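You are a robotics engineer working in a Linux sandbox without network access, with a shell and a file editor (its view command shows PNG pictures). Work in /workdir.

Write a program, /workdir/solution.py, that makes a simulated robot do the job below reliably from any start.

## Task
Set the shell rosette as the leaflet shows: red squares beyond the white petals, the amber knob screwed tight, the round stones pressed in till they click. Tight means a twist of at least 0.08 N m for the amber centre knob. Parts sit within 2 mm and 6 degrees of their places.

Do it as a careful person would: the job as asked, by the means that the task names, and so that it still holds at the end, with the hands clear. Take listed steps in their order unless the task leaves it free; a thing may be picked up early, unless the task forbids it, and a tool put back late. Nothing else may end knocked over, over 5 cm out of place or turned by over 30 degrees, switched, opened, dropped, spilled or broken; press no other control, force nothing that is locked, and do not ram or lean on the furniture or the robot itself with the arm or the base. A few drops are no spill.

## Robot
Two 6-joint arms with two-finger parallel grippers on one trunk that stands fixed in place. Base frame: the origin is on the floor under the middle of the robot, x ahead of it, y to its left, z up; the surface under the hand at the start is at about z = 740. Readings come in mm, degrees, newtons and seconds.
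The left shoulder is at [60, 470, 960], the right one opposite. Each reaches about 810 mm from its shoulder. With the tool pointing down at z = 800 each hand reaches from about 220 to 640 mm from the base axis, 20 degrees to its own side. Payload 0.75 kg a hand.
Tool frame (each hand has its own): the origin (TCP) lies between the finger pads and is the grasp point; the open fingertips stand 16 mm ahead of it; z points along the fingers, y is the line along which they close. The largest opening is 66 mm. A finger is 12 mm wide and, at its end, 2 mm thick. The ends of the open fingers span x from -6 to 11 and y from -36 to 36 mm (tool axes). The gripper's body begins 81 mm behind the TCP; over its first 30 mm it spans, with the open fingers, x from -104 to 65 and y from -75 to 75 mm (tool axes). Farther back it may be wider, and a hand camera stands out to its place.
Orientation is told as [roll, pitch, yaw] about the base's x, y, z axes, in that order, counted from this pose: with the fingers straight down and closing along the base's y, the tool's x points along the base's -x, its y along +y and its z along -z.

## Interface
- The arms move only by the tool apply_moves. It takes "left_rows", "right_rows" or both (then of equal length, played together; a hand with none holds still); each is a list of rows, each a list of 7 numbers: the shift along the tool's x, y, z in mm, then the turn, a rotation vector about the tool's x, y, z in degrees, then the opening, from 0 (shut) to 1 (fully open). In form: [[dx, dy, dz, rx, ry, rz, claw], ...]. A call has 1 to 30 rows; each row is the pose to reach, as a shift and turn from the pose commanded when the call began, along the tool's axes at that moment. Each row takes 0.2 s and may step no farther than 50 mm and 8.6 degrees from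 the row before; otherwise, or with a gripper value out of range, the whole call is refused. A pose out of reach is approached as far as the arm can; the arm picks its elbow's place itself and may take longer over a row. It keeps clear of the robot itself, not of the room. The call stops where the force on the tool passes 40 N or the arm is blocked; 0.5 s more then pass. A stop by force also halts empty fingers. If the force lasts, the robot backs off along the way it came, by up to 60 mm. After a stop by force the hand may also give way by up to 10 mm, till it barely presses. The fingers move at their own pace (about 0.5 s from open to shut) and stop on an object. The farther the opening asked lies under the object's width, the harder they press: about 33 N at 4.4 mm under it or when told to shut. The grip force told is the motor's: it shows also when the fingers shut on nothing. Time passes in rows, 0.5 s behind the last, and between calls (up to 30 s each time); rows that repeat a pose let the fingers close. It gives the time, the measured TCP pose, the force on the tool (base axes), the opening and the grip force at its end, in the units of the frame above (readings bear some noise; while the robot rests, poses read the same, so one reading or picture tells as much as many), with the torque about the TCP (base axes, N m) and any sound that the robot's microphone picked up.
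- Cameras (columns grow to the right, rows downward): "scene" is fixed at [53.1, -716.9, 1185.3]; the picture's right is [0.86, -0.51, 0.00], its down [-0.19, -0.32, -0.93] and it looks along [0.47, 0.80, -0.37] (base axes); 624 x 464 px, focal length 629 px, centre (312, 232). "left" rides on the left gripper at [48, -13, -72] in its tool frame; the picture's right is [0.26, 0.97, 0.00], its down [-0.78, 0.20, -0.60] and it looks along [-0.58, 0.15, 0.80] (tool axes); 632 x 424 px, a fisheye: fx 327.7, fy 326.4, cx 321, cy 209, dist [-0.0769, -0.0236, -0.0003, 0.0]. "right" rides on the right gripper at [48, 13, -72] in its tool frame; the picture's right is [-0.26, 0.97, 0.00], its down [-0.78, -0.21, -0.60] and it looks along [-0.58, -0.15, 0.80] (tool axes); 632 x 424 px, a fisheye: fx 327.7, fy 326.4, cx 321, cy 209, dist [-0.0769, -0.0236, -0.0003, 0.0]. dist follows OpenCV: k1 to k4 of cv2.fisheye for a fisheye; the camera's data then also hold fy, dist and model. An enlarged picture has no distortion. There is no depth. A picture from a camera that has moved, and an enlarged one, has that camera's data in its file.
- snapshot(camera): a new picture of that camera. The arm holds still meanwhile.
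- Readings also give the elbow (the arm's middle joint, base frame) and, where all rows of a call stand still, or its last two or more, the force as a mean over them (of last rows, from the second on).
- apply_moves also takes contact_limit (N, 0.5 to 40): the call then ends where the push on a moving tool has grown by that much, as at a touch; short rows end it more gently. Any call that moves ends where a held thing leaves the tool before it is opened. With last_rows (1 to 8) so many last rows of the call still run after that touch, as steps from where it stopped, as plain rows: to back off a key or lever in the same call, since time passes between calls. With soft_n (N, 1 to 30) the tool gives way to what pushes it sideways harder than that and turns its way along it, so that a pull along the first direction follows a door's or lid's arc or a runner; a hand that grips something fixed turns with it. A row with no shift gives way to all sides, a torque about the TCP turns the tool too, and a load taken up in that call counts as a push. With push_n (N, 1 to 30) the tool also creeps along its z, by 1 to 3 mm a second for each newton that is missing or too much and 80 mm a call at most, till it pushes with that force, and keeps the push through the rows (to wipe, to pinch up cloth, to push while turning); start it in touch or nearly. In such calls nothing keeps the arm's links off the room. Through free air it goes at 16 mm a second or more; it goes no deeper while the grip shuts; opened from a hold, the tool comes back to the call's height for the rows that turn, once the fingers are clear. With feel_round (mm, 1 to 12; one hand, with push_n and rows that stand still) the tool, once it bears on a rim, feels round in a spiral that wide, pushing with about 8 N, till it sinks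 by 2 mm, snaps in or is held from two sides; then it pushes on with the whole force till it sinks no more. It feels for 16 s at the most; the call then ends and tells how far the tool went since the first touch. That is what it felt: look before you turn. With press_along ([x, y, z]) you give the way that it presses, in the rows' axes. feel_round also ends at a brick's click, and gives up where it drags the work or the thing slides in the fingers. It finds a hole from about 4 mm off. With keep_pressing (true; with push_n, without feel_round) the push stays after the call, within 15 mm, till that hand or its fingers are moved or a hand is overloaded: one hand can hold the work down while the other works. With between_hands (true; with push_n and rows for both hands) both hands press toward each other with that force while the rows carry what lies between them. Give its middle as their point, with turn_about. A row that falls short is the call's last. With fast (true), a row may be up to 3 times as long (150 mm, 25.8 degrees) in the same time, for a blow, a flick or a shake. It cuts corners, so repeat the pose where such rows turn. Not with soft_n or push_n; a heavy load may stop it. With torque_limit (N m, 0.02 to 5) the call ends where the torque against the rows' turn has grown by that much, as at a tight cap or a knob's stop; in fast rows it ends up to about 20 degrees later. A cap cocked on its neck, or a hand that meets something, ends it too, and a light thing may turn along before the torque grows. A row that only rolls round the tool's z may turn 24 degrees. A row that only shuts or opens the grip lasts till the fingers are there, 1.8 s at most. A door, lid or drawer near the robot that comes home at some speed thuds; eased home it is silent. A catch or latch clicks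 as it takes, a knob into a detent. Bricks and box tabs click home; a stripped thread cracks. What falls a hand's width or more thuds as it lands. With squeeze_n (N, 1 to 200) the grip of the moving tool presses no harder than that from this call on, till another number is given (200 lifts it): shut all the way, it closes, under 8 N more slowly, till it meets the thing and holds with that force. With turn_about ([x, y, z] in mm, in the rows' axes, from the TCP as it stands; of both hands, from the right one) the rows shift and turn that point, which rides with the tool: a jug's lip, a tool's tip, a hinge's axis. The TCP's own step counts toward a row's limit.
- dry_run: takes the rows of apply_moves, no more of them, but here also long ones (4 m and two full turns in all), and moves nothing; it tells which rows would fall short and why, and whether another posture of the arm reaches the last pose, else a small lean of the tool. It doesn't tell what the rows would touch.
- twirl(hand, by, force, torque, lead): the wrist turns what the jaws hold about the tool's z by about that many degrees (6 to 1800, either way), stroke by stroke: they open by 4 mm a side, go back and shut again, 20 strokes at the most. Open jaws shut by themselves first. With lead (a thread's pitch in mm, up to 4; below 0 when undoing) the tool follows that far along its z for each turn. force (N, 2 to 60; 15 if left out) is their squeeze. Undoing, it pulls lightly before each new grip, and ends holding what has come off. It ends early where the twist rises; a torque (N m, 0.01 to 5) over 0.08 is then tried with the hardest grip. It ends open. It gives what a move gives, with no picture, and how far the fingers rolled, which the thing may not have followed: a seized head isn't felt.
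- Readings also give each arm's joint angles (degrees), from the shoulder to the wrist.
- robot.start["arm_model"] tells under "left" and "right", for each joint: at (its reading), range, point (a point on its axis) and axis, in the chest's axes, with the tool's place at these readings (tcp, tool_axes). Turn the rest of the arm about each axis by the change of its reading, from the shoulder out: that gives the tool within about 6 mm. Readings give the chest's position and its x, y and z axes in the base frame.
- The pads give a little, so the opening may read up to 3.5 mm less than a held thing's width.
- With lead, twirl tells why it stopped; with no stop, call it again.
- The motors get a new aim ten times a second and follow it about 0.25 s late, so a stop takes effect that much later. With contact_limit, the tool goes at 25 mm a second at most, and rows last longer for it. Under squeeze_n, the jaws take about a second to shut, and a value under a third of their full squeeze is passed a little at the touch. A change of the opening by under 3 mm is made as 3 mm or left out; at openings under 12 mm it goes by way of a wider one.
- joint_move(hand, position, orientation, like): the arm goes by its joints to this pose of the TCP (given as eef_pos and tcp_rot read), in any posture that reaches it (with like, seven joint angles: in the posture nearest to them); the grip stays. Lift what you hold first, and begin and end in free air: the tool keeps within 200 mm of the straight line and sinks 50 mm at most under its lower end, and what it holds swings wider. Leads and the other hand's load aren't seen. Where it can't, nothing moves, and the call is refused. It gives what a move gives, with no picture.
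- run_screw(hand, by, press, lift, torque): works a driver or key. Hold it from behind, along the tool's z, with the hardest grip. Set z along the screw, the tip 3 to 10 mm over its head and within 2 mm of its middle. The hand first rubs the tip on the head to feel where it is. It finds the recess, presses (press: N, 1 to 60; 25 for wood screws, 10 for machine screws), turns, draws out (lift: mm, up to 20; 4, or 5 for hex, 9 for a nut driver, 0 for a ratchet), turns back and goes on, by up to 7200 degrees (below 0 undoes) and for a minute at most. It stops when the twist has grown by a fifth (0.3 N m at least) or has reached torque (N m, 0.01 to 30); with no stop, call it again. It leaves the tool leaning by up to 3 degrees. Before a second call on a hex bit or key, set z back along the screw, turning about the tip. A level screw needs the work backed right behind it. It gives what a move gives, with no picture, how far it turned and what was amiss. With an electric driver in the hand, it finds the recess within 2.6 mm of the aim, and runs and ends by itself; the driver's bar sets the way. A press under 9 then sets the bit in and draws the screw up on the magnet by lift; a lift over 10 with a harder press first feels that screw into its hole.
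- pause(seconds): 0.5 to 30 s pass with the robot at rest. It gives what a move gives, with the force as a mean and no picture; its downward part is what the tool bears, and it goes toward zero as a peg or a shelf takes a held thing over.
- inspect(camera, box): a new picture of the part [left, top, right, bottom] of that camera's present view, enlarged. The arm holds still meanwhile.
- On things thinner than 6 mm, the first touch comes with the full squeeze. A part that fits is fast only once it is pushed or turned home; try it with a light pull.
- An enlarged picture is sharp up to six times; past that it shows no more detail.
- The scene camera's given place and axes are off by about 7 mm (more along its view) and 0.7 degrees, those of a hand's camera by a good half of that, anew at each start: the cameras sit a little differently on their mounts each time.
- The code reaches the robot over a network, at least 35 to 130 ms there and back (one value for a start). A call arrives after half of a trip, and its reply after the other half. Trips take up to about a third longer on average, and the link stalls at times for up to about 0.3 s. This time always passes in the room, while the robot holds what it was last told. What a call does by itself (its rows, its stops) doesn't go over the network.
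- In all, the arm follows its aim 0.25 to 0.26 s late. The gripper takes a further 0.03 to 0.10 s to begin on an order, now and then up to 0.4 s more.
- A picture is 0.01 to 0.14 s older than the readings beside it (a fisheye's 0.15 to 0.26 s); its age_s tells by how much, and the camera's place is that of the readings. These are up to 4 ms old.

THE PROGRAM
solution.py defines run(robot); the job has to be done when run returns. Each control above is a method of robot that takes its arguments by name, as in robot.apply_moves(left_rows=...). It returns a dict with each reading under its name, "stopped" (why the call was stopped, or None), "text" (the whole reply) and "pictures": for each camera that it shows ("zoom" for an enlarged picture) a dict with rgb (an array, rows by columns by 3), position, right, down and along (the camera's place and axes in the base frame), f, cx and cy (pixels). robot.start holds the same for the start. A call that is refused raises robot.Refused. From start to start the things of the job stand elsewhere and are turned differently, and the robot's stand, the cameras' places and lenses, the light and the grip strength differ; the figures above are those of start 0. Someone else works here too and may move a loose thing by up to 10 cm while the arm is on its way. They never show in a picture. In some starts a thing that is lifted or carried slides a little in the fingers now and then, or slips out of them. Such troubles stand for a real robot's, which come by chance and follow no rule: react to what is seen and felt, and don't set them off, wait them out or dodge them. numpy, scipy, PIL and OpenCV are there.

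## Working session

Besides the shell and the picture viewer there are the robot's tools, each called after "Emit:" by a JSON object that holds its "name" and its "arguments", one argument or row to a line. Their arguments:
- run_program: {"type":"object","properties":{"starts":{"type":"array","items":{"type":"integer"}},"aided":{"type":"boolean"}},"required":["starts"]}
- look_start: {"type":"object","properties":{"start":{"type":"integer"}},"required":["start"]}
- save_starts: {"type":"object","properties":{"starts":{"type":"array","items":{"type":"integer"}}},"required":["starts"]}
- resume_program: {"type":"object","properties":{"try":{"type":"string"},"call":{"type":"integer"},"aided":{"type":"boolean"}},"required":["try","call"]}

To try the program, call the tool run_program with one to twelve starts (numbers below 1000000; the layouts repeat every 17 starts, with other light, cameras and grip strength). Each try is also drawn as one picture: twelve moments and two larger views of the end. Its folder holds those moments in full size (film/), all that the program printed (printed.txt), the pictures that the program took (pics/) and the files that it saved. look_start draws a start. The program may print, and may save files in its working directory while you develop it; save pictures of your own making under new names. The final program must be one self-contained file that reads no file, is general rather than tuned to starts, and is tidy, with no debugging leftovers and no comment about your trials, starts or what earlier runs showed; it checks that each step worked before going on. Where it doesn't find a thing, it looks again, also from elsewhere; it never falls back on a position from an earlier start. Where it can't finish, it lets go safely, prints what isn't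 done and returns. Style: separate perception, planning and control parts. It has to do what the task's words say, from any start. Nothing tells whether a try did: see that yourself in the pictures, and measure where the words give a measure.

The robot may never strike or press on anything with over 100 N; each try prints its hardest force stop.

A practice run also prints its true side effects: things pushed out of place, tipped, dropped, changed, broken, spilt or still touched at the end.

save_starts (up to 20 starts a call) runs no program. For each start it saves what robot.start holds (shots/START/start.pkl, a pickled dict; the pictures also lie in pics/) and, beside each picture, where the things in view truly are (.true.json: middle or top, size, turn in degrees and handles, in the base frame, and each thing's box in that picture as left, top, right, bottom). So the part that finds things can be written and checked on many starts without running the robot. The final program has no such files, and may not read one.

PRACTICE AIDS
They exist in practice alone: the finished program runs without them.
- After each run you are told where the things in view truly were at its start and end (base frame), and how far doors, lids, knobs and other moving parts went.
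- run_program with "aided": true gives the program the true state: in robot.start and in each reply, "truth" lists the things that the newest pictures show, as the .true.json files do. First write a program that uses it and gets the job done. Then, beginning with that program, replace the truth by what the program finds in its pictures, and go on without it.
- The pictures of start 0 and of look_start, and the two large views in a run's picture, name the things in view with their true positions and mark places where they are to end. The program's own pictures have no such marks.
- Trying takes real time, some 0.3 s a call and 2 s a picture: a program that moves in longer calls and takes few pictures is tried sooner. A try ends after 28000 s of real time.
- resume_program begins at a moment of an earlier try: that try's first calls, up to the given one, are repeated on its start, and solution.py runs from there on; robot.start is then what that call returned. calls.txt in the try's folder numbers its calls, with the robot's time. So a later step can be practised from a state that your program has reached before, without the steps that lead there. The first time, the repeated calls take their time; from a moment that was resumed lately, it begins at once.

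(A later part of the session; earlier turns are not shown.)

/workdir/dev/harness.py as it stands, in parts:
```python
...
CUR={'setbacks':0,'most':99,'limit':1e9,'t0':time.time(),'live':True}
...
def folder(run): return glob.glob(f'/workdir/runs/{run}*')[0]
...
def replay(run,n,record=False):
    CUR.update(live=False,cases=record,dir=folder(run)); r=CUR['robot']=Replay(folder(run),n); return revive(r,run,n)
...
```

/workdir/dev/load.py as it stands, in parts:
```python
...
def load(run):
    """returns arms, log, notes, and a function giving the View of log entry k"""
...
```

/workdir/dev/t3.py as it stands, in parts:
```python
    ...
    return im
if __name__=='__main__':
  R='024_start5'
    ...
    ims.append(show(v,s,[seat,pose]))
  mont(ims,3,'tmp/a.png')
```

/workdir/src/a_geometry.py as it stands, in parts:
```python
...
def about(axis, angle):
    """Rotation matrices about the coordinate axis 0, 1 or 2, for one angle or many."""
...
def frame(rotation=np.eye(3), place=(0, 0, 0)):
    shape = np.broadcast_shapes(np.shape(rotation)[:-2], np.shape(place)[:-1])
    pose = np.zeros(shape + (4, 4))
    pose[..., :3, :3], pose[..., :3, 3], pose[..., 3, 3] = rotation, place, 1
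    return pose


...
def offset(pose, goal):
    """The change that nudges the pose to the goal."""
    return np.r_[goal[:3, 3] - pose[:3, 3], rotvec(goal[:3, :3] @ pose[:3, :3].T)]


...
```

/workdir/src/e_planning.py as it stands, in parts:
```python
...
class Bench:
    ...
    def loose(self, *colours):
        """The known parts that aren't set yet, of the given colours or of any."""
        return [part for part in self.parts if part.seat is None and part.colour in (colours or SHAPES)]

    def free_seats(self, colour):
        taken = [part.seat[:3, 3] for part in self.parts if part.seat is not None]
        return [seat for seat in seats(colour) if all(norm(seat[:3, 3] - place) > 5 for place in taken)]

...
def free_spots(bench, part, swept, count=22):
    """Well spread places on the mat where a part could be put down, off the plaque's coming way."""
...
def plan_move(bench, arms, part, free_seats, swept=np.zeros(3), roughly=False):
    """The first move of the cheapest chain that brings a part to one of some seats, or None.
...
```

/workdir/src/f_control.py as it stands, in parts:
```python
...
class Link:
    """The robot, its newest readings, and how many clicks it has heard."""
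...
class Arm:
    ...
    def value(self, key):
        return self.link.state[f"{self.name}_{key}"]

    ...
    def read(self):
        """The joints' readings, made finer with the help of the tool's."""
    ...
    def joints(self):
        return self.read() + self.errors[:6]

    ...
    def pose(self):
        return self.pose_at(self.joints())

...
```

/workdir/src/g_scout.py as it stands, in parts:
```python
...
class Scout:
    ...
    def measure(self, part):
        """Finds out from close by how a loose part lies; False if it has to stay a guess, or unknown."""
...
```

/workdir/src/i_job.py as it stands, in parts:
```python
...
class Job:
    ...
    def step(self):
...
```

```bash
cd /workdir/runs; python3 - <<'E'
import pickle,numpy as np
np.set_printoptions(precision=1,suppress=True)
log=pickle.load(open('025_start0/log.pkl','rb'))[0]
for n in range(265,282):
    name,kw,r=log[n]
    if name=='apply_moves': print(n,np.array(kw['left_rows'])[-1],r['time'],r['left_eef_pos'],r['left_tcp_rot'],r['left_ft_force'],[l for l in r['text'].split('\n') if not l.startswith(('left','right','chest','time'))])
E
cd ..; cat > dev/t5.py <<'E'
from harness import *
globals().update({k:v for k,v in M.items() if not k.startswith('__')})
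send=Arm.send
def mysend(s,aims,**o):
    ok=send(s,aims,**o); print('   ',CUR['robot'].n,s.aim,s.aim-s.read(),s.synced); return ok
Arm.send=mysend
job=replay('025_start0',265)
try: job.step()
except Setback as e: print(e)
print(job.arms[0].trim)
E
python3 dev/t5.py
```

```text
265 [-14.    0.2 -64.1  -0.5  -4.8  -1.8   0.6] 635.9 [428.2, 75.3, 822.8] [0.3, -4.1, -48.5] [5.5, -4.0, -4.7] []
266 [197.2  98.9  21.4  29.8  -1.4  50.8   1. ] 639.7 [374.2, 280.8, 792.5] [-22.0, -16.9, -98.3] [8.1, -3.3, -5.8] []
268 [ -42.2  -21.8   -5.    11.6  -40.8 -110.     1. ] 647.4 [349.8, 246.6, 819.5] [-40.9, 16.9, 14.4] [8.6, -1.3, -5.3] []
269 [-21.   59.6   8.   14.4 -11.1 -81.4   1. ] 650.7 [348.8, 286.9, 778.6] [-2.4, 42.9, 108.6] [-3.1, 1.3, 4.7] []
271 [-11.1  -2.5   8.7   0.2  -0.4  -0.1   0.7] 652.1 [350.5, 289.7, 764.0] [-2.0, 42.4, 109.4] [-4.6, 0.8, 5.0] []
272 [ 13.8 -19.   -3.8   5.4   3.2   1.3   0.7] 653.5 [367.9, 290.6, 770.5] [-7.6, 44.6, 108.2] [-1.0, 0.5, -2.4] []
273 [-1.2  0.6 -0.  -0.2 -0.3 -0.   0.7] 654.5 [367.3, 290.3, 770.6] [-7.8, 44.5, 107.5] [-2.1, 0.4, -4.6] []
274 [-13.8   4.8  12.4  -0.3  -0.1  -0.5   0.7] 655.9 [371.3, 288.3, 764.6] [-8.4, 46.0, 107.9] [-4.2, 3.2, 16.7] []
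275 [ 3.8 -1.2 -4.5 -0.1 -0.4  0.4  0.7] 656.9 [370.5, 289.1, 764.6] [-7.9, 45.4, 108.3] [0.3, 0.6, 2.9] []
276 [ 0.2 -0.9 -1.   0.2 -0.3  0.1  0.7] 657.9 [370.1, 289.2, 764.6] [-7.9, 45.3, 108.2] [0.3, -0.3, 1.5] []
277 [ 0.6 -0.7 -0.9  0.1 -0.1  0.2  0.7] 658.9 [370.1, 289.3, 764.6] [-7.9, 45.3, 108.2] [1.4, -1.4, 1.2] []
278 [ 0.9 -0.6 -0.9  0.1 -0.   0.2  0.7] 659.9 [370.5, 290.2, 765.0] [-8.2, 44.9, 107.9] [2.3, -0.2, 0.1] []
279 [ 0.9 -0.7 -0.9  0.1 -0.   0.1  0.7] 660.9 [370.4, 290.3, 765.1] [-8.3, 44.8, 107.8] [3.3, -1.0, -3.1] []
280 [0.  0.  0.  0.  0.  0.  0.9] 662.7 [370.9, 291.0, 765.4] [-8.3, 45.0, 108.0] [0.4, -0.8, 0.0] []
281 [ 11.4   3.  -14.4   2.7   2.6  -1.6   0.9] 664.3 [363.0, 292.1, 778.7] [-9.5, 46.7, 109.1] [5.0, -0.6, -8.2] []
 265 ==== white [353.0 281.3 757.7] 0 3
    266 [-20.5  31.4  98.5 -19.6  71.5  92.5] [-0.2 -0.8 -4.3  2.3  5.6 -1.6] True
 267 measure white 1 0.82 0.20 [352.3 280.0 764.9] [-0.0 -0.0 -1.0] 0.01
 267 plan left False tilt 40.01 41.00
    269 [-12.9  19.4 139.9 -95.9  33.6 -31.6] [  0.5  -2.9  -3.3  14.   -2.5 -13.8] True
 270 pick refit [0.6 1.5 -1.2 -0.0 0.0 -0.1] 0.87
    271 [-12.4  22.4 139.5 -99.1  33.6 -27.1] [  0.6  -3.3  -3.   13.4  -3.  -12.8] True
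    272 [ -12.4   21.6  139.5 -109.1   34.3  -18. ] [  0.6  -4.   -2.9  11.8  -3.7 -11. ] True
    273 [ -12.4   21.6  139.5 -108.6   34.   -18.4] [  0.6  -4.   -2.9  11.8  -4.  -11.5] True
 273 unsettled [16.7 -1.9 0.0] -2.95
    274 [ -12.4   25.6  139.5 -113.7   35.5  -12.6] [ 0.6 -2.3 -2.5 10.4 -4.8 -9.1] True
    275 [ -12.4   24.2  139.5 -111.4   34.6  -14.8] [  0.6  -3.4  -2.5  11.9  -4.9 -10.2] True
    276 [ -12.4   23.8  139.5 -111.1   34.2  -15.2] [  0.6  -3.7  -2.5  11.9  -5.1 -10.4] True
    277 [ -12.4   23.5  139.5 -110.8   33.9  -15.4] [  0.6  -4.   -2.5  12.2  -5.4 -10.6] True
    278 [ -12.4   23.2  139.5 -110.6   33.8  -15.5] [  0.6  -4.   -2.5  12.3  -5.1 -10.8] True
    279 [ -12.4   23.   139.5 -110.4   33.7  -15.6] [  0.6  -4.2  -2.5  12.5  -5.  -11. ] True
 279 unsettled [16.3 -1.0 0.0] 3.69
the fingers don't get down round their aim
[[-0.  -0.6 -0.1  0.3 -0.8 -0.8]
 [-0.  -0.3  0.   0.8  0.  -0.2]]
```

```bash
cd /workdir; cat > dev/t5.py <<'E'
from harness import *
globals().update({k:v for k,v in M.items() if not k.startswith('__')})
send=Arm.send
R=sys.argv[1]; lo,hi=int(sys.argv[2]),int(sys.argv[3])
def mysend(s,aims,**o):
    ok=send(s,aims,**o); n=CUR['robot'].n
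    if lo<=n<=hi: print('   ',n,s.read(),s.aim-s.read(),offset(s.kinematics.pose(s.read()),s.kinematics.pose(s.aim)),s.synced,s.value('ft_force'),s.gap())
    if n>=hi: raise Enough
    return ok
Arm.send=mysend
n=max(int(f[:-4]) for f in os.listdir(folder(R)+'/ck') if f[0].isdigit() and int(f[:-4])<lo)
job=replay(R,n); CUR['quiet']=True
try:
    while 1: job.step()
except Enough: pass
E
python3 dev/t5.py 025_start0 245 266; grep -n tighten runs/025_start{8,14}/trace.txt
```

```text
    245 [ -46.8   49.2   63.7   -0.1   66.8 -156.7] [ 0.  -0.5 -0.3 -0.1  0.1  0.4] [ 2.  -2.4  6.4 -0.6 -0.5 -0.3] True [2.3, -2.7, 4.0] 26.5
    246 [ -46.8   49.    64.    -0.1   66.3 -156.6] [-0.   0.6  0.5  0.   0.3 -0.1] [-4.1  4.  -8.1  1.1  1.   0.1] True [4.5, -4.7, 12.8] 26.5
    247 [-46.6  49.2  63.7  -0.2  66.2 -52.6] [-0.2  0.5  0.8  0.1  0.5  0.1] [-6.4  4.  -8.   1.3  1.1 -0.4] True [0.5, -0.6, 7.2] 26.5
    248 [-47.2  49.2  63.8  -0.4  66.5  51. ] [0.4 0.4 0.7 0.3 0.2 0.6] [-0.4  7.6 -7.4  1.2  0.7 -0.3] True [0.7, -2.3, 9.7] 26.5
    249 [-47.1  49.2  64.1  -0.4  67.5 136. ] [-0.  -1.7 -0.2  0.  -0.1 -0.1] [ 4.  -4.8 17.  -1.5 -1.4  0. ] False [0.7, -1.6, 1.9] 26.6
    250 [-47.1  49.2  64.1  -0.4  67.5 135.9] [-0.  -1.7 -0.2  0.  -0.1  0. ] [ 4.  -4.8 17.  -1.5 -1.4 -0.1] False [1.6, -1.6, 1.6] 26.6
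    251 [-47.1  49.2  64.1  -0.4  67.6 135.5] [-0.  -1.7 -0.2  0.  -0.2  0.4] [ 4.1 -4.8 17.  -1.5 -1.4 -0.5] False [2.5, -1.4, -0.3] 37.6
    252 [-47.2  47.6  62.9  -0.5  70.7 135.1] [-0.1 -3.5 -0.1 -0.1 -0.2  0.5] [ 5.6 -7.6 33.7 -2.9 -2.6 -0.6] False [1.4, -1.1, -5.7] 37.6
    255 [-46.7  47.6  61.5  -0.6  70.2  -0.5] [ 0.1 -0.6 -0.4 -0.1 -0.4 -0.1] [ 4.  -2.9  8.1 -1.1 -0.9  0.3] True [-9.5, 10.9, 0.6] 65.5
    257 [-46.9  47.1  64.6  -0.7  67.7  -0.3] [-0.1 -2.8  0.2  0.1 -0.6  0.2] [ 4.9 -6.1 26.  -2.3 -2.2 -0.2] True [11.7, -12.2, -3.5] 37.6
    258 [-47.   46.9  65.   -0.2  67.1  -0.4] [-0.  -2.6 -0.2 -0.  -0.1 -0.3] [ 5.1 -6.  26.  -2.2 -2.   0.3] True [11.1, -13.0, -3.3] 37.6
    259 [-47.   48.3  65.2  -0.1  65.8  -0.8] [-0.  -0.5 -0.5  0.  -0.3 -0. ] [ 3.4 -3.6  6.8 -0.9 -0.9 -0. ] True [-7.3, 6.9, 3.2] 37.6
    260 [-47.   48.4  65.   -0.1  66.   -0.8] [-0.1 -0.6 -0.2  0.  -0.5 -0.1] [ 2.9 -3.7  6.9 -0.9 -0.9  0. ] True [-12.0, 12.2, 3.6] 26.3
    261 [-47.   48.3  65.3  -0.1  65.7  -0.8] [-0.   0.7  0.6 -0.   0.1  0. ] [-4.1  4.  -9.3  1.   1.  -0. ] True [9.2, -9.9, 15.4] 26.3
    262 [-47.   48.2  65.3  -0.1  65.7   0.7] [-0.   0.7  0.5 -0.   0.1  1.5] [-4.   3.9 -9.3  1.   0.9 -1.5] True [0.6, -1.4, 12.2] 26.3
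    263 [-47.   48.3  65.3  -0.1  65.8   3.4] [-0.   0.7  0.6 -0.   0.   1.8] [-3.8  3.7 -9.   0.9  0.9 -1.8] True [-1.2, 1.8, 11.7] 26.5
    264 [-47.   48.3  65.3  -0.1  65.8   3.4] [-0.   0.7  0.5 -0.   0.   1.8] [-3.8  3.6 -9.1  0.9  0.9 -1.8] True [1.4, -2.9, -0.4] 38.3
    265 [-47.1  43.2  69.5   0.2  63.2   1.4] [-0.1  0.  -5.6 -0.2  5.5  1.8] [ 6.2 -8.6 27.6 -0.1 -0.1 -1.8] True [5.5, -4.0, -4.7] 38.3
    266 [-20.3  32.2 102.8 -21.9  65.9  94.1] [-0.2 -0.8 -4.3  2.3  5.6 -1.6] [11.8 -0.7 22.7  1.   0.2 -1.8] True [8.1, -3.3, -5.8] 66.1
runs/025_start8/trace.txt:109: 260 tighten 2.59 130.00 26.20
runs/025_start8/trace.txt:110: 261 tighten 5.75 230.00 26.20
runs/025_start8/trace.txt:111: 262 tighten 8.37 230.00 26.20
runs/025_start14/trace.txt:107: 256 tighten 1.24 240.00 26.70
runs/025_start14/trace.txt:108: 257 tighten 4.12 190.00 26.70
runs/025_start14/trace.txt:109: 258 tighten 7.12 230.00 26.50
```

```bash
cd /workdir; cat > dev/t6.py <<'E'
from harness import *
globals().update({k:v for k,v in M.items() if not k.startswith('__')})
R=sys.argv[1]; d=folder(R); log=pickle.load(open(d+'/log.pkl','rb'))[0]; start=pickle.load(open(d+'/ck/start.pkl','rb'))
class F: pass
f=F(); f.start=start; link=Link(f); arms={h:Arm(link,h) for h in('left','right')}; cmd={}
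prev={}
for n in sorted(log):
    name,kw,r=log[n]
    if name=='joint_move':
        a,b,c=kw['orientation']; cmd[kw['hand']]=frame(about(2,c)@about(1,b)@about(0,a)@DOWN,kw['position'])
    elif name=='apply_moves':
        h='left' if 'left_rows' in kw else 'right'; row=np.array(kw[h+'_rows'][-1]); link.state=r; a=arms[h]
        if r['stopped'] or cmd.get(h) is None: cmd[h]=None; continue
        cmd[h]=cmd[h]@frame(rot(row[3:6]),row[:3]); e=a.kinematics.joints(cmd[h])-a.read()
        p=prev.get(h)
        if p and p[0]: print(n,h[0],'release: force before',p[1],'after rise',e,'|',p[2])
        prev[h]=(p is not None and a.gap()>p[3]+3 and p[4]>5,p[5] if p else 0,e,a.gap(),a.value('grasp_force'),a.value('ft_force'))
E
python3 dev/t6.py 024_start1 | cut -c1-170 | head -42
```

```text
105 l release: force before [0.0, -1.0, 6.7] after rise [ 0.1 -2.8 -0.3 -0.1  0.   0.2] | [ 0.1 -0.2  0.2  0.1 -0.4  0.1]
119 l release: force before [1.1, -1.8, 6.5] after rise [ 0.2 -2.7 -0.4  0.2 -0.1  0.1] | [ 0.2 -0.1  0.2  0.1 -0.1  0.1]
135 l release: force before [-12.6, 7.4, 3.5] after rise [ 0.1 -3.1 -0.5  0.1  0.   0.1] | [ 0.  -0.5 -0.2  0.3 -0.1 -0.1]
146 r release: force before [-7.5, -17.9, 1.1] after rise [ 0.  -3.1 -0.6  0.3  0.1 -0.3] | [ 0.5 -0.8 -0.2 -0.  -0.5  0.2]
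166 r release: force before [-3.6, -4.2, 5.2] after rise [-0.1 -2.8 -0.5 -0.2 -0.2  0.1] | [-0.1 -0.6 -0.  -0.1 -0.1 -0.2]
188 l release: force before [-1.5, 0.4, 6.8] after rise [ 0.1 -2.7  0.2 -0.   0.3 -0.1] | [ 0.2 -0.3  0.2 -0.1 -0.1 -0.4]
215 l release: force before [8.5, -10.3, 0.2] after rise [-0.2 -3.4 -0.2  0.1 -0.1 -0.1] | [ 0.  -1.9 -0.2  0.1 -0.1 -0. ]
234 l release: force before [13.9, -15.4, 1.7] after rise [ 0.1 -3.4 -0.1  0.1 -0.2 -0.1] | [ 0.  -1.8 -0.3  0.1  0.1 -0.1]
250 l release: force before [8.9, -10.0, -0.3] after rise [-0.2 -3.3 -0.3  0.1  0.1 -0.4] | [ 0.  -2.  -0.1  0.1 -0.2 -0.2]
269 l release: force before [-1.3, 1.2, -3.1] after rise [ 0.1 -3.4 -0.1 -0.1 -0.3  0.1] | [ 0.  -2.   0.   0.  -0.2 -0.1]
285 l release: force before [-8.7, 8.9, -0.6] after rise [-0.1 -3.4 -0.2 -0.1 -0.2 -0.4] | [ 0.  -2.1  0.1  0.1 -0.3 -0.1]
299 l release: force before [-6.8, 8.4, -5.4] after rise [ 0.1 -3.4 -0.2 -0.1 -0.1 -0. ] | [ 0.  -2.   0.   0.  -0.3 -0.2]
319 l release: force before [4.5, -4.4, 11.5] after rise [ 0.  -2.9 -0.5 -0.2  0.2 -0.2] | [-0.  -3.  -0.2 -0.2 -0.  -0.1]
330 l release: force before [7.6, -8.5, 13.7] after rise [ 0.1 -3.2 -0.7  0.1  0.2  0. ] | [ 0.   0.  -0.2 -0.2  0.3  0.4]
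357 l release: force before [3.2, -3.4, 6.8] after rise [ 0.1 -2.9 -0.7 -0.   0.3  0. ] | [ 0.  -0.3 -0.1 -0.3  0.3 -0. ]
381 l release: force before [-6.1, 4.8, 4.5] after rise [-0.1 -2.8 -0.6 -0.1  0.1  0.2] | [-0.1 -0.2 -0.3  0.   0.2 -0.1]
392 l release: force before [15.5, -17.2, -5.7] after rise [ 0.2 -3.1 -0.6 -0.2  0.1  0.3] | [ 0.2 -3.2  0.  -0.2  0.1  0.1]
411 l release: force before [8.4, -10.9, 7.2] after rise [ 0.1 -3.1 -0.6  0.2  0.3  0.2] | [ 0.3 -0.1  0.2 -0.1  0.3  0.2]
435 l release: force before [5.1, -11.7, 11.2] after rise [-0.2 -3.  -0.9  0.   0.3 -0. ] | [ 0.6 -0.  -0.2  1.1  0.   0.1]
459 r release: force before [-4.8, -3.4, 3.5] after rise [-0.2 -2.6 -1.   0.5  0.6 -0.3] | [-0.3 -0.4 -0.4  0.4 -0.2 -0.2]
487 r release: force before [8.2, 9.4, 9.6] after rise [-0.3 -2.8 -1.5  0.2  1.1  0.2] | [-0.  -0.5 -0.2  0.4  0.4  0.1]
510 l release: force before [-4.2, 0.9, 5.6] after rise [ 0.1 -3.  -0.4 -0.2  0.2  0.1] | [ 0.3 -0.1  0.   0.6  0.3 -0.4]
530 l release: force before [-1.8, -3.6, 12.6] after rise [-0.1 -3.  -0.5 -0.1 -0.   0.3] | [ 0.4 -0.1  0.1  0.4 -0.1 -0.1]
561 l release: force before [-14.5, 11.8, 9.2] after rise [ 0.1 -3.2 -0.2  0.1  0.  -0.1] | [-0.   0.1  0.2  0.  -0.7 -0.1]
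580 l release: force before [-4.2, 5.5, 3.1] after rise [ 0.2 -2.4  0.1 -0.1  0.5  0.6] | [ 0.  -0.1 -0.4  0.2  0.1 -0.2]
600 r release: force before [-7.3, -11.4, 5.0] after rise [-0.1 -2.8 -0.3  0.2  0.5 -0.1] | [-0.1 -0.7 -0.4  0.2  0.  -0.4]
617 r release: force before [7.3, 11.2, 11.5] after rise [-0.1 -3.1 -0.9  0.1  0.2  0.2] | [-0.1 -0.1 -0.9  0.5  0.5 -0.2]
635 r release: force before [0.1, -1.4, -6.4] after rise [-0.3 -0.3 -0.2  0.4 -0.   0. ] | [-0.1 -2.9 -0.5  0.   0.5  0.1]
655 r release: force before [7.0, 8.5, 13.5] after rise [-0.3 -3.1 -1.1  0.2  0.3  0.1] | [-0.3  0.1 -0.1  0.1  0.3  0.2]
669 r release: force before [1.9, 3.8, -5.5] after rise [-0.5 -1.6 -0.4  0.4  0.4 -0.4] | [-0.1 -2.7 -0.5 -0.2  0.8 -0. ]
692 l release: force before [-1.3, -0.8, 5.7] after rise [-0.1 -3.2 -0.2  0.1 -0.2 -0.4] | [ 0.1 -0.4  0.4  0.   0.1  0. ]
706 l release: force before [-0.7, 0.6, -6.5] after rise [-0.1 -2.6  0.3  0.  -0.5 -0.2] | [ 0.2 -3.3  0.8 -0.2 -0.   0.3]
723 l release: force before [6.5, -9.5, 13.4] after rise [-0.1 -2.8 -0.5 -0.   0.1 -0.2] | [0.2 0.1 0.3 0.3 0.1 0. ]
737 l release: force before [-1.4, 1.0, -6.6] after rise [ 0.2 -2.4  0.4 -0.3 -0.2  0.4] | [-0.1 -2.6  0.3  0.2  0.2 -0. ]
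751 l release: force before [-7.5, 3.4, 3.6] after rise [-0.1 -2.6  0.1  0.2  0.4 -0.3] | [-0.1 -0.5 -0.2 -0.  -0.2 -0. ]
768 l release: force before [-4.0, 0.9, 10.5] after rise [-0.2 -3.  -0.5  0.   0.  -0.1] | [ 0.3 -0.1  0.4  0.6 -0.5 -0.3]
798 r release: force before [11.5, 12.4, 7.3] after rise [-0.3 -3.1 -0.9 -0.1  0.3  0.2] | [-0.2 -0.2 -0.4  0.2  1.   0.2]
804 l release: force before [9.4, -0.8, 0.0] after rise [-0.2 -0.7 -0.3  0.2 -0.4 -0.4] | [-0.1 -0.6 -0.2  0.1 -0.5 -0. ]
819 l release: force before [-1.0, 1.1, -6.1] after rise [ 0.1 -0.9  0.3  0.1 -1.   0.2] | [-0.1 -3.2  0.4  0.1  0.2 -0.2]
830 l release: force before [0.6, 2.1, -6.6] after rise [ 0.2 -0.5  0.2  0.1 -0.3 -0. ] | [-0.  -0.3 -0.   0.1 -0.   0.1]
835 l release: force before [-11.7, 23.4, 3.3] after rise [ 0.1 -3.2 -0.7  0.2  0.1 -0.2] | [-1.2 -0.4 -0.7  0.1 -0.2 -0.6]
851 r release: force before [14.8, 16.6, -7.1] after rise [-0.2 -2.9 -1.4  0.   0.8 -0. ] | [-0.2 -3.  -0.1  0.3  0.3 -0.1]
```

```bash
cd /workdir; cat > dev/t7.py <<'E'
from harness import *
globals().update({k:v for k,v in M.items() if not k.startswith('__')})
def benchmap(bench,spots=(),size=1.1):
    im=np.full((int(650*size),int(1100*size),3),90,np.uint8); P=lambda p:(int((550-p[1])*size),int((800-p[0])*size))
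    c=put(bench.mat,np.c_[np.array([[1,1],[1,-1],[-1,-1],[-1,1]])*bench.mat_half,np.zeros(4)]); cv2.fillConvexPoly(im,np.array([P(p) for p in c]),(130,170,190))
    cv2.circle(im,P(bench.plaque[:3,3]),int(105*size),(40,60,100),-1)
    cv2.line(im,*[P(put(bench.leaflet,[0,s*bench.leaflet_half,0])) for s in(1,-1)],(255,255,255),3)
    for s in(1,-1):
        for r in (600,680): cv2.circle(im,P([60,470*s]),int(r*size),(0,0,0),1)
    col=dict(white=(255,255,255),pink=(180,150,255),red=(0,0,220),blue=(220,50,0),teal=(160,180,0),amber=(0,150,255))
    for p in bench.parts: cv2.circle(im,P(p.place),int(p.shape.radius*0.8*size),col[p.colour],-1)
    for p in spots: cv2.drawMarker(im,P(p),(0,0,0),cv2.MARKER_CROSS,8)
    return im
if __name__=='__main__':
    job=replay(sys.argv[1],int(sys.argv[2])); b=job.bench; part=b.loose(sys.argv[3])[0]
    cv2.imwrite('tmp/a.png',benchmap(b,free_spots(b,part,np.zeros(3))))
    job.scout.measure(part); print(plan_move(b,job.arms,part,b.free_seats(part.colour)))
E
python3 dev/t7.py 025_start12 161 amber
```

```text
 163 measure amber 1 0.65 0.15 [439.6 -211.9 750.0] [0.0 -0.0 1.0] 0.00
None
```

View /workdir/tmp/a.png

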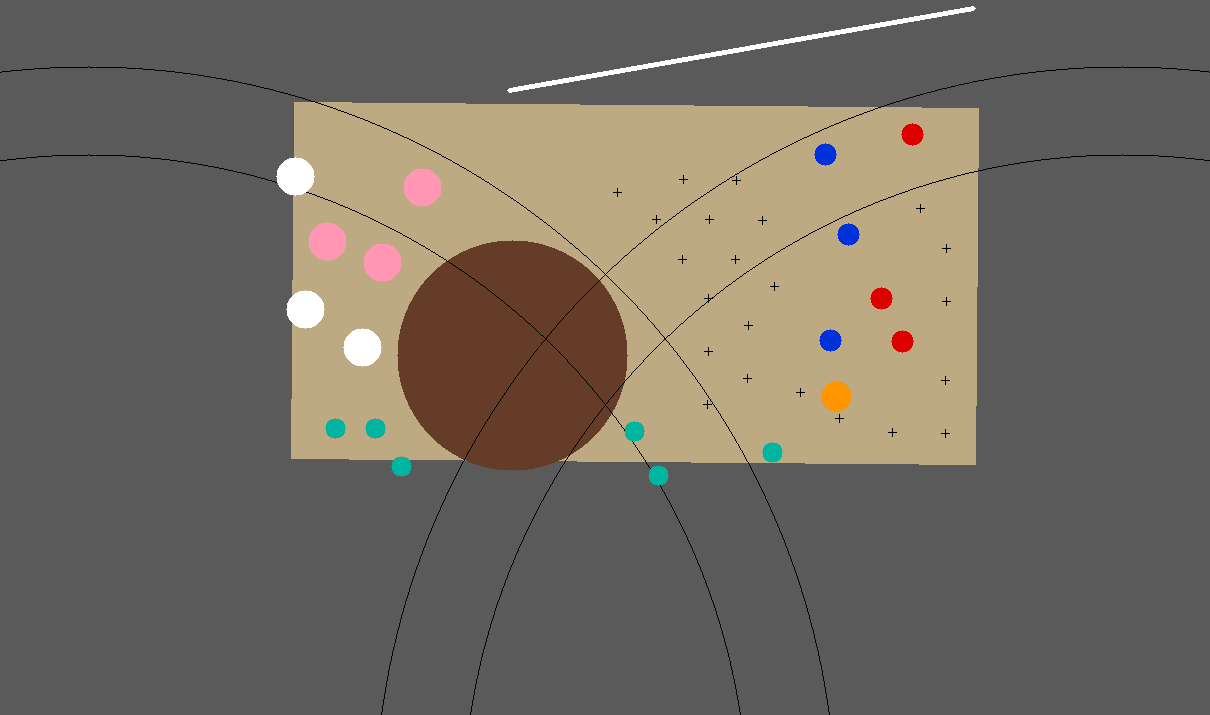

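View /workdir/runs/025_start12/film.png

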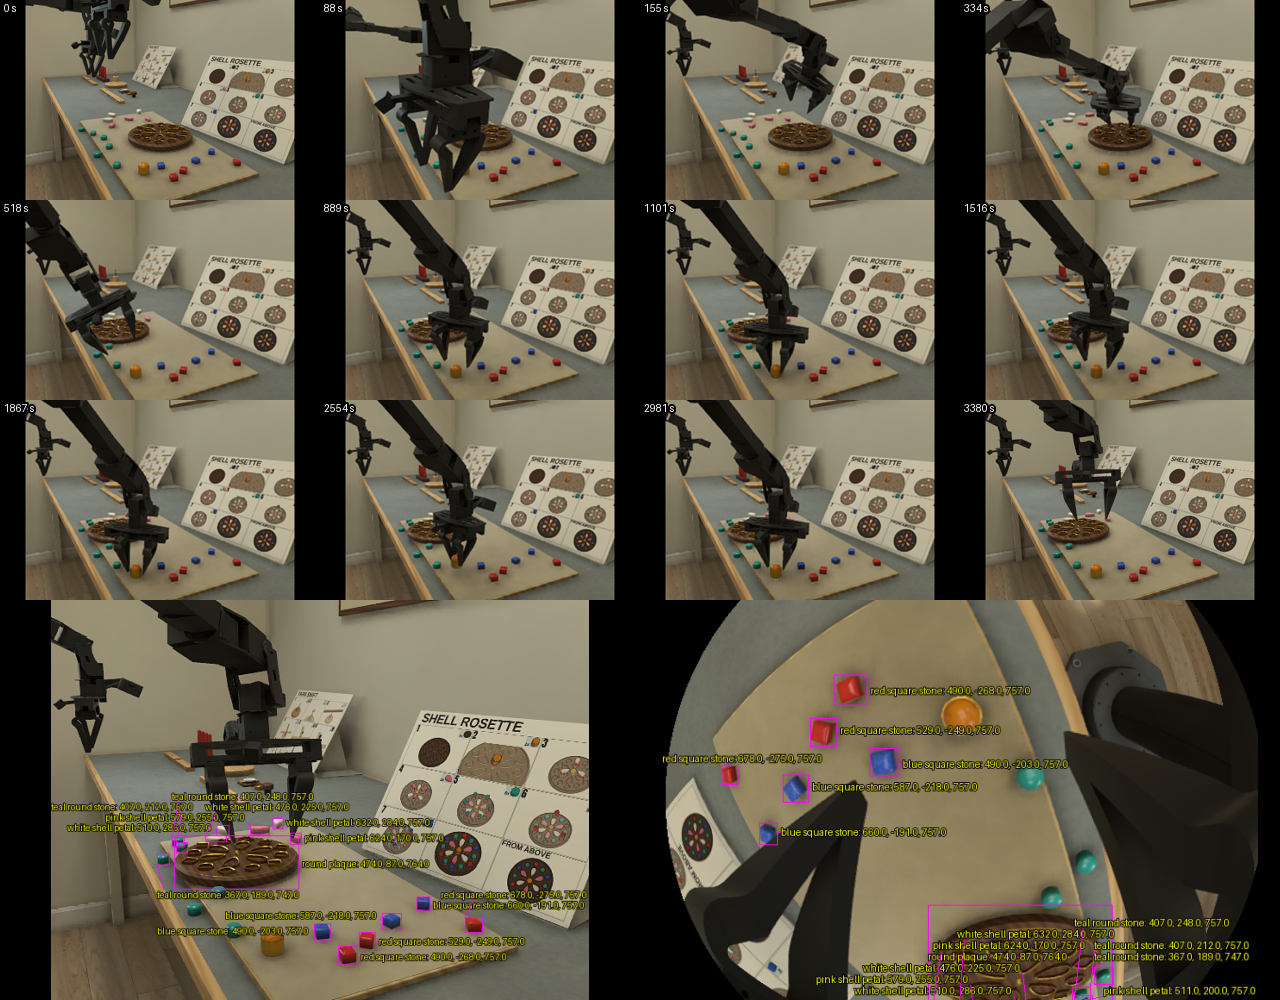

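```bash
cd /workdir; wc -l src/*.py dev/harness.py; cat src/a_geometry.py src/b_models.py
```

```text
   148 src/a_geometry.py
   147 src/b_models.py
   201 src/c_plaque.py
   336 src/d_parts.py
   380 src/e_planning.py
   226 src/f_control.py
   237 src/g_scout.py
   265 src/h_hands.py
   166 src/i_job.py
    98 dev/harness.py
  2204 total
"""Sets the shell rosette: knob, petals, round stones and squares, in the leaflet's order.

Lengths are in mm and angles in degrees; poses are 4 x 4 matrices in the base frame.
"""
import itertools

import cv2
import numpy as np
from scipy import ndimage, optimize

# ======================================================================================
# Geometry
# ======================================================================================

EX, EY, EZ = np.eye(3)
DOWN = np.diag([-1.0, 1.0, -1.0])
CUBE = np.array(list(itertools.product((-1, 1), repeat=3)))


def rot(vector):
    """Rotation matrix of a rotation vector."""
    return cv2.Rodrigues(np.radians(np.asarray(vector, float)))[0]


def rotvec(matrix):
    return np.degrees(cv2.Rodrigues(np.ascontiguousarray(matrix[:3, :3]))[0].ravel())


def about(axis, angle):
    """Rotation matrices about the coordinate axis 0, 1 or 2, for one angle or many."""
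    angle = np.radians(angle)
    i, j = (axis + 1) % 3, (axis + 2) % 3
    matrix = np.zeros(np.shape(angle) + (3, 3))
    matrix[..., axis, axis] = 1
    matrix[..., i, i] = matrix[..., j, j] = np.cos(angle)
    matrix[..., j, i] = np.sin(angle)
    matrix[..., i, j] = -matrix[..., j, i]
    return matrix


def frame(rotation=np.eye(3), place=(0, 0, 0)):
    shape = np.broadcast_shapes(np.shape(rotation)[:-2], np.shape(place)[:-1])
    pose = np.zeros(shape + (4, 4))
    pose[..., :3, :3], pose[..., :3, 3], pose[..., 3, 3] = rotation, place, 1
    return pose


def inv(pose):
    back = np.swapaxes(pose[..., :3, :3], -1, -2)
    return frame(back, -(back @ pose[..., :3, 3:])[..., 0])


def put(pose, points):
    return np.asarray(points) @ pose[:3, :3].T + pose[:3, 3]


def shifted(pose, shift):
    return frame(pose[..., :3, :3], pose[..., :3, 3] + shift)


def nudged(pose, change):
    """The pose shifted by change[:3] and turned about its own origin by change[3:]."""
    return frame(rot(change[3:6]) @ pose[:3, :3], pose[:3, 3] + change[:3])


def offset(pose, goal):
    """The change that nudges the pose to the goal."""
    return np.r_[goal[:3, 3] - pose[:3, 3], rotvec(goal[:3, :3] @ pose[:3, :3].T)]


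def norm(vector):
    return np.linalg.norm(vector, axis=-1)


def unit(vector):
    return vector / (norm(vector)[..., None] + 1e-12)


def heading(vector):
    return np.degrees(np.arctan2(vector[..., 1], vector[..., 0]))


def angle_between(a, b):
    return np.degrees(np.arccos(np.clip((unit(a) * unit(b)).sum(-1), -1, 1)))


def wrapped(angle, period=360):
    return (angle + period / 2) % period - period / 2


def grid(*axes):
    """All combinations of the given values, one array for each axis."""
    return [values.ravel() for values in np.meshgrid(*axes, indexing="ij")]


class Kinematics:
    """Waist, shoulder, elbow, forearm roll, wrist pitch and wrist roll of one arm."""

    LOW = np.array([-170, -95, 8, -165, 12, -168.0])
    HIGH = np.array([170, 66, 165, 165, 121, 168.0])
    FLANGE = about(1, -90) @ DOWN

    def __init__(self, model, chest):
        points = np.array(model["point"]) + chest
        upper = points[3] - points[1]
        self.shoulder = points[1]
        self.upper, self.fore = norm(upper), norm(points[5] - points[3])
        self.hand = norm(np.array(model["tcp"]) + chest - points[5])
        self.crank = np.degrees(np.arctan2(norm(upper[:2]), upper[2])) - model["at"][1]

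    def links(self, joints):
        """Elbow, wrist and the forearm's axes."""
        q = np.moveaxis(np.asarray(joints), -1, 0)
        waist = about(2, q[0])
        elbow = self.shoulder + self.upper * (waist @ about(1, q[1] + self.crank))[..., 2]
        forearm = waist @ about(1, q[1] + q[2] - 90)
        return elbow, elbow + self.fore * forearm[..., 0], forearm

    def pose(self, joints):
        q = np.moveaxis(np.asarray(joints), -1, 0)
        _, wrist, forearm = self.links(joints)
        axes = forearm @ about(0, q[3]) @ about(1, q[4]) @ about(0, q[5]) @ self.FLANGE
        return frame(axes, wrist + self.hand * axes[..., 2])

    def joints(self, pose):
        wrist = pose[..., :3, 3] - self.hand * pose[..., :3, 2] - self.shoulder
        span = np.clip(norm(wrist), 60, self.upper + self.fore - 0.01)
        slope = np.arctan2(norm(wrist[..., :2]), wrist[..., 2])
        lift, drop = (np.arccos((a * a + span * span - b * b) / (2 * a * span))
                      for a, b in ((self.upper, self.fore), (self.fore, self.upper)))
        waist, shoulder = heading(wrist), np.degrees(slope - lift) - self.crank
        pitch = np.degrees(slope + drop)
        forearm = about(2, waist) @ about(1, pitch - 90)
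        m = np.swapaxes(forearm, -1, -2) @ pose[..., :3, :3] @ self.FLANGE.T
        hand = np.degrees([np.arctan2(m[..., 1, 0], -m[..., 2, 0]),
                           np.arccos(np.clip(m[..., 0, 0], -1, 1)),
                           np.arctan2(m[..., 0, 1], m[..., 0, 2])])
        return np.stack([waist, shoulder, pitch - shoulder, *hand], -1)

    def slopes(self, joints, point=np.zeros(3)):
        """How a point of the tool shifts and turns for a degree of each joint, one column each."""
        here, *moved = self.pose(joints + 0.01 * np.eye(7, 6, -1)) @ frame(place=point)
        return np.array([offset(here, pose) for pose in moved]).T / 0.01

    def slack(self, joints):
        """How far the joints are from their nearest limit; negative when out of reach."""
        room = np.minimum(joints - self.LOW, self.HIGH - joints).min(-1)
        return np.minimum(room, joints[..., 2] - self.crank - 16)
from a_geometry import *
# ======================================================================================
# The kit: shapes of the plaque and of the parts
# ======================================================================================

TABLE_Z, MAT_Z, RIM_Z = 740.0, 750.0, 775.0
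RIM_HEIGHT, STUD_HEIGHT, PLAQUE_RADIUS, KNOB_WIDTH = 5.0, 9.0, 105.0, 27.84
LEAFLET_HALF, LEAFLET_HEIGHT, LEAFLET_SLOPE = 210.0, 280.0, 70.0
ROUND_ORBIT, SQUARE_ORBIT = 76.0, 82.0
PETAL_RIM = [18.229, 43.967, 4.489, -1.246, -0.202, 0.361, -0.084, -0.075, 0.095, -0.012,
             -0.034, 0.027, -0.007, -0.015]


def supported(support, phi):
    """Points and normals of a convex outline in given directions, from its support function's series."""
    order = np.arange(len(support))
    normals = np.c_[np.cos(phi), np.sin(phi), 0 * phi]
    reach = np.cos(np.outer(phi, order)) @ support
    slide = -(np.sin(np.outer(phi, order)) * order) @ support
    return normals * reach[:, None] + np.cross(EZ, normals) * slide[:, None], normals


def outline(support, count):
    """The same at evenly spaced places."""
    phi = np.linspace(0, 2 * np.pi, 361)
    length = np.r_[0, np.cumsum(norm(np.diff(supported(support, phi)[0], axis=0)))]
    return supported(support, np.interp(np.linspace(0, length[-1], count, endpoint=False), length, phi))


def rim_edges():
    """Points and normals on the outer top edges of the 18 settings, in the plaque's frame."""
    normals = np.repeat(about(2, 45 + 90 * np.arange(4))[..., 0], 6, 0)
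    along = np.tile(np.linspace(-7.5, 7.5, 6), 4)[:, None] * np.cross(EZ, normals)
    shapes = [(30, *outline([12.96, ROUND_ORBIT], 28)), (0, *outline(PETAL_RIM, 40)),
              (0, SQUARE_ORBIT * EX + 11.49 * normals + along, normals)]
    turned = [[values @ about(2, first + 60 * k).T for values in shape]
              for first, *shape in shapes for k in range(6)]
    return [np.vstack(values) for values in zip(*turned)]


RIM, RIM_NORMALS = rim_edges()


def lofted(ring, layers, middle=0.0):
    """Corners of a body made of copies of one ring; a layer is a height, an inset and a scale."""
    points, normals = ring
    return np.vstack([(points - inset * normals - middle * EX) * scale + [middle, 0, height]
                      for height, inset, scale in layers])


def domed(bevel, wall, top, fullness, cap=1.0):
    """Layers of a bevelled wall with a dome on it."""
    dome = np.radians([8, 22, 38, 54, 70, 85])
    return [(0, bevel, 1), (bevel, 0, 1), (wall, 0, 1),
            *zip(wall + (top - wall) * np.sin(dome), 0 * dome, cap * np.cos(dome) ** fullness)]


def square_ring(half, corner):
    normals = about(2, np.add.outer(90 * np.arange(4), [0, 30, 60, 90]).ravel())[..., 0]
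    centres = np.repeat(about(2, 45 + 90 * np.arange(4))[..., 0], 4, 0) * (half - corner) * 2 ** 0.5
    return centres + corner * normals, normals


def petal_ring():
    phi = np.r_[np.arange(0, 91, 11.25), np.arange(96.5, 123, 6.5), 132, 146, 162]
    return supported(np.r_[PETAL_RIM[0] - 2.55, 0, PETAL_RIM[2:]], np.radians(np.r_[phi, 180, -phi[:0:-1]]))


class Shape:
    """A kind of part: a convex body standing on the origin, its symmetry and the ways it can rest."""

    def __init__(self, name, corners, folds, waist, flanks):
        self.name, self.corners, self.folds, self.waist = name, corners, folds, waist
        self.height = corners[:, 2].max()
        self.middle = np.array([0, 0, 0.45 * self.height])
        self.radius = norm(corners - self.middle).max()
        turn, slope = grid(np.arange(0, 360, 15), [-30, 0, 30, 60])
        self.normals = np.vstack([(about(2, turn) @ about(1, -slope))[..., 0], EZ, -EZ])
        self.levels = (self.normals @ corners.T).max(1)
        self.twins = frame(about(2, np.arange(folds) * 360 / folds))
        self.rests = np.array([self.resting(axes) for axes in
                               [np.eye(3), about(1, 180), *about(1, 90) @ about(2, -np.array(flanks))]])

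    def resting(self, axes):
        """The pose with these axes that touches the level of the origin, with its middle above it."""
        return frame(axes, np.r_[-(axes @ self.middle)[:2], -(self.corners @ axes[2]).min()])

    def distance(self, points):
        """About how far points in the part's frame lie outside it."""
        return (points @ self.normals.T - self.levels).max(-1)

    def lean(self, pose):
        """By how much a pose leans against the nearest way of resting."""
        ups = self.rests[:, 2, :3] @ self.twins[:, :3, :3]
        return angle_between(ups, pose[2, :3]).min()

    def upheld(self, pose):
        """The pose of a round part turned about its own axis till its y is level; others unchanged."""
        return pose @ frame(about(2, heading(pose[2, :3]))) if self.folds > 4 else pose

    def apart(self, pose, other):
        """How far the part's surface lies apart in two poses."""
        return self.distance(put(inv(pose) @ other, self.corners)).max()


STONE = domed(1.2, 10.7, 15, 0.7)
PETAL = Shape("petal", lofted(petal_ring(), STONE, -1), 1, 6.5, [-103, 103])
ROUND = Shape("round stone", lofted(outline([10.47], 32), STONE), 24, 6.5, [0])
SQUARE = Shape("square", lofted(square_ring(8.95, 2), STONE), 4, 6.5, [0])
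KNOB = Shape("knob", lofted(outline([KNOB_WIDTH / 2], 32), domed(1.8, 19.3, 29.2, 1, 0.915)), 24, 11, [0])
SHAPES = {"amber": KNOB, "white": PETAL, "pink": PETAL, "teal": ROUND, "red": SQUARE, "blue": SQUARE}


def seats(colour):
    """Poses in the plaque's frame that the parts of one colour are to end in."""
    shape = SHAPES[colour]
    orbit = {PETAL: PETAL_RIM[1], ROUND: ROUND_ORBIT, SQUARE: SQUARE_ORBIT, KNOB: 0}[shape]
    turns = {"amber": [0], "white": [0, 120, 240], "pink": [60, 180, 300], "teal": range(30, 360, 60),
             "red": [0, 120, 240], "blue": [60, 180, 300]}[colour]
    return frame(about(2, np.array(turns))) @ frame(about(2, 45 * (shape is SQUARE)), [orbit, 0, -RIM_HEIGHT])


def section(z, x_low, x_high, y_low, y_high):
    return np.array([[x, y, z] for x in (x_low, x_high) for y in (y_low, y_high)], float)


FULL_GAP, TIP = 66.0, np.array([3.5, 0, 16])
# One finger in the tool's frame, with y counted outward from half the opening.
FINGER_END = np.vstack([section(16, -1.46, 8.46, -0.16, 1.82), section(-20, -15.3, 17.4, 3.86, 3.86),
                        section(-20, -12, 14.9, 19.3, 19.3)])
FINGER_PIECES = [np.vstack([section(16.3, -1.9, 8.9, -0.5, 2.3), section(-28, -19, 20, 4.4, 24)]),
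                 np.vstack([section(-28, -19, 20, 4.4, 24), section(-48, -25, 25, 5, 38)]),
                 np.vstack([section(-48, -25, 25, 5, 38), section(-72, -25, 25, 5, 38)])]
FINGER_POINTS = np.array([[np.interp(z, [-48, 16], x), np.interp(z, [-48, 16], y), z]
                          for z in (16, 11, 4, -6, -22, -48)
                          for x in ([-25, -1.5], [0, 3.5], [25, 8.5]) for y in ([6, -0.2], [35, 1.9])])
HAND_POINTS = np.vstack([np.transpose(grid([-30, 35], [-75, -38, 0, 38, 75], [-81])),
                         np.transpose(grid([38, 66], [-28, 0, 28], [-60, -90])),
                         np.transpose(grid([-104, -70], [-25, 0, 25], [-81])),
                         np.transpose(grid([-115, 45], [-35, 35], [-125])),
                         np.transpose(grid([-40, 40], [-40, 40], [-210]))])


def hand_points(gap):
    """Points all over the hand, in the tool's frame; those of the fingers come first."""
    finger = FINGER_POINTS + EY * gap / 2
    return np.vstack([finger, finger * [1, -1, 1], HAND_POINTS])
```

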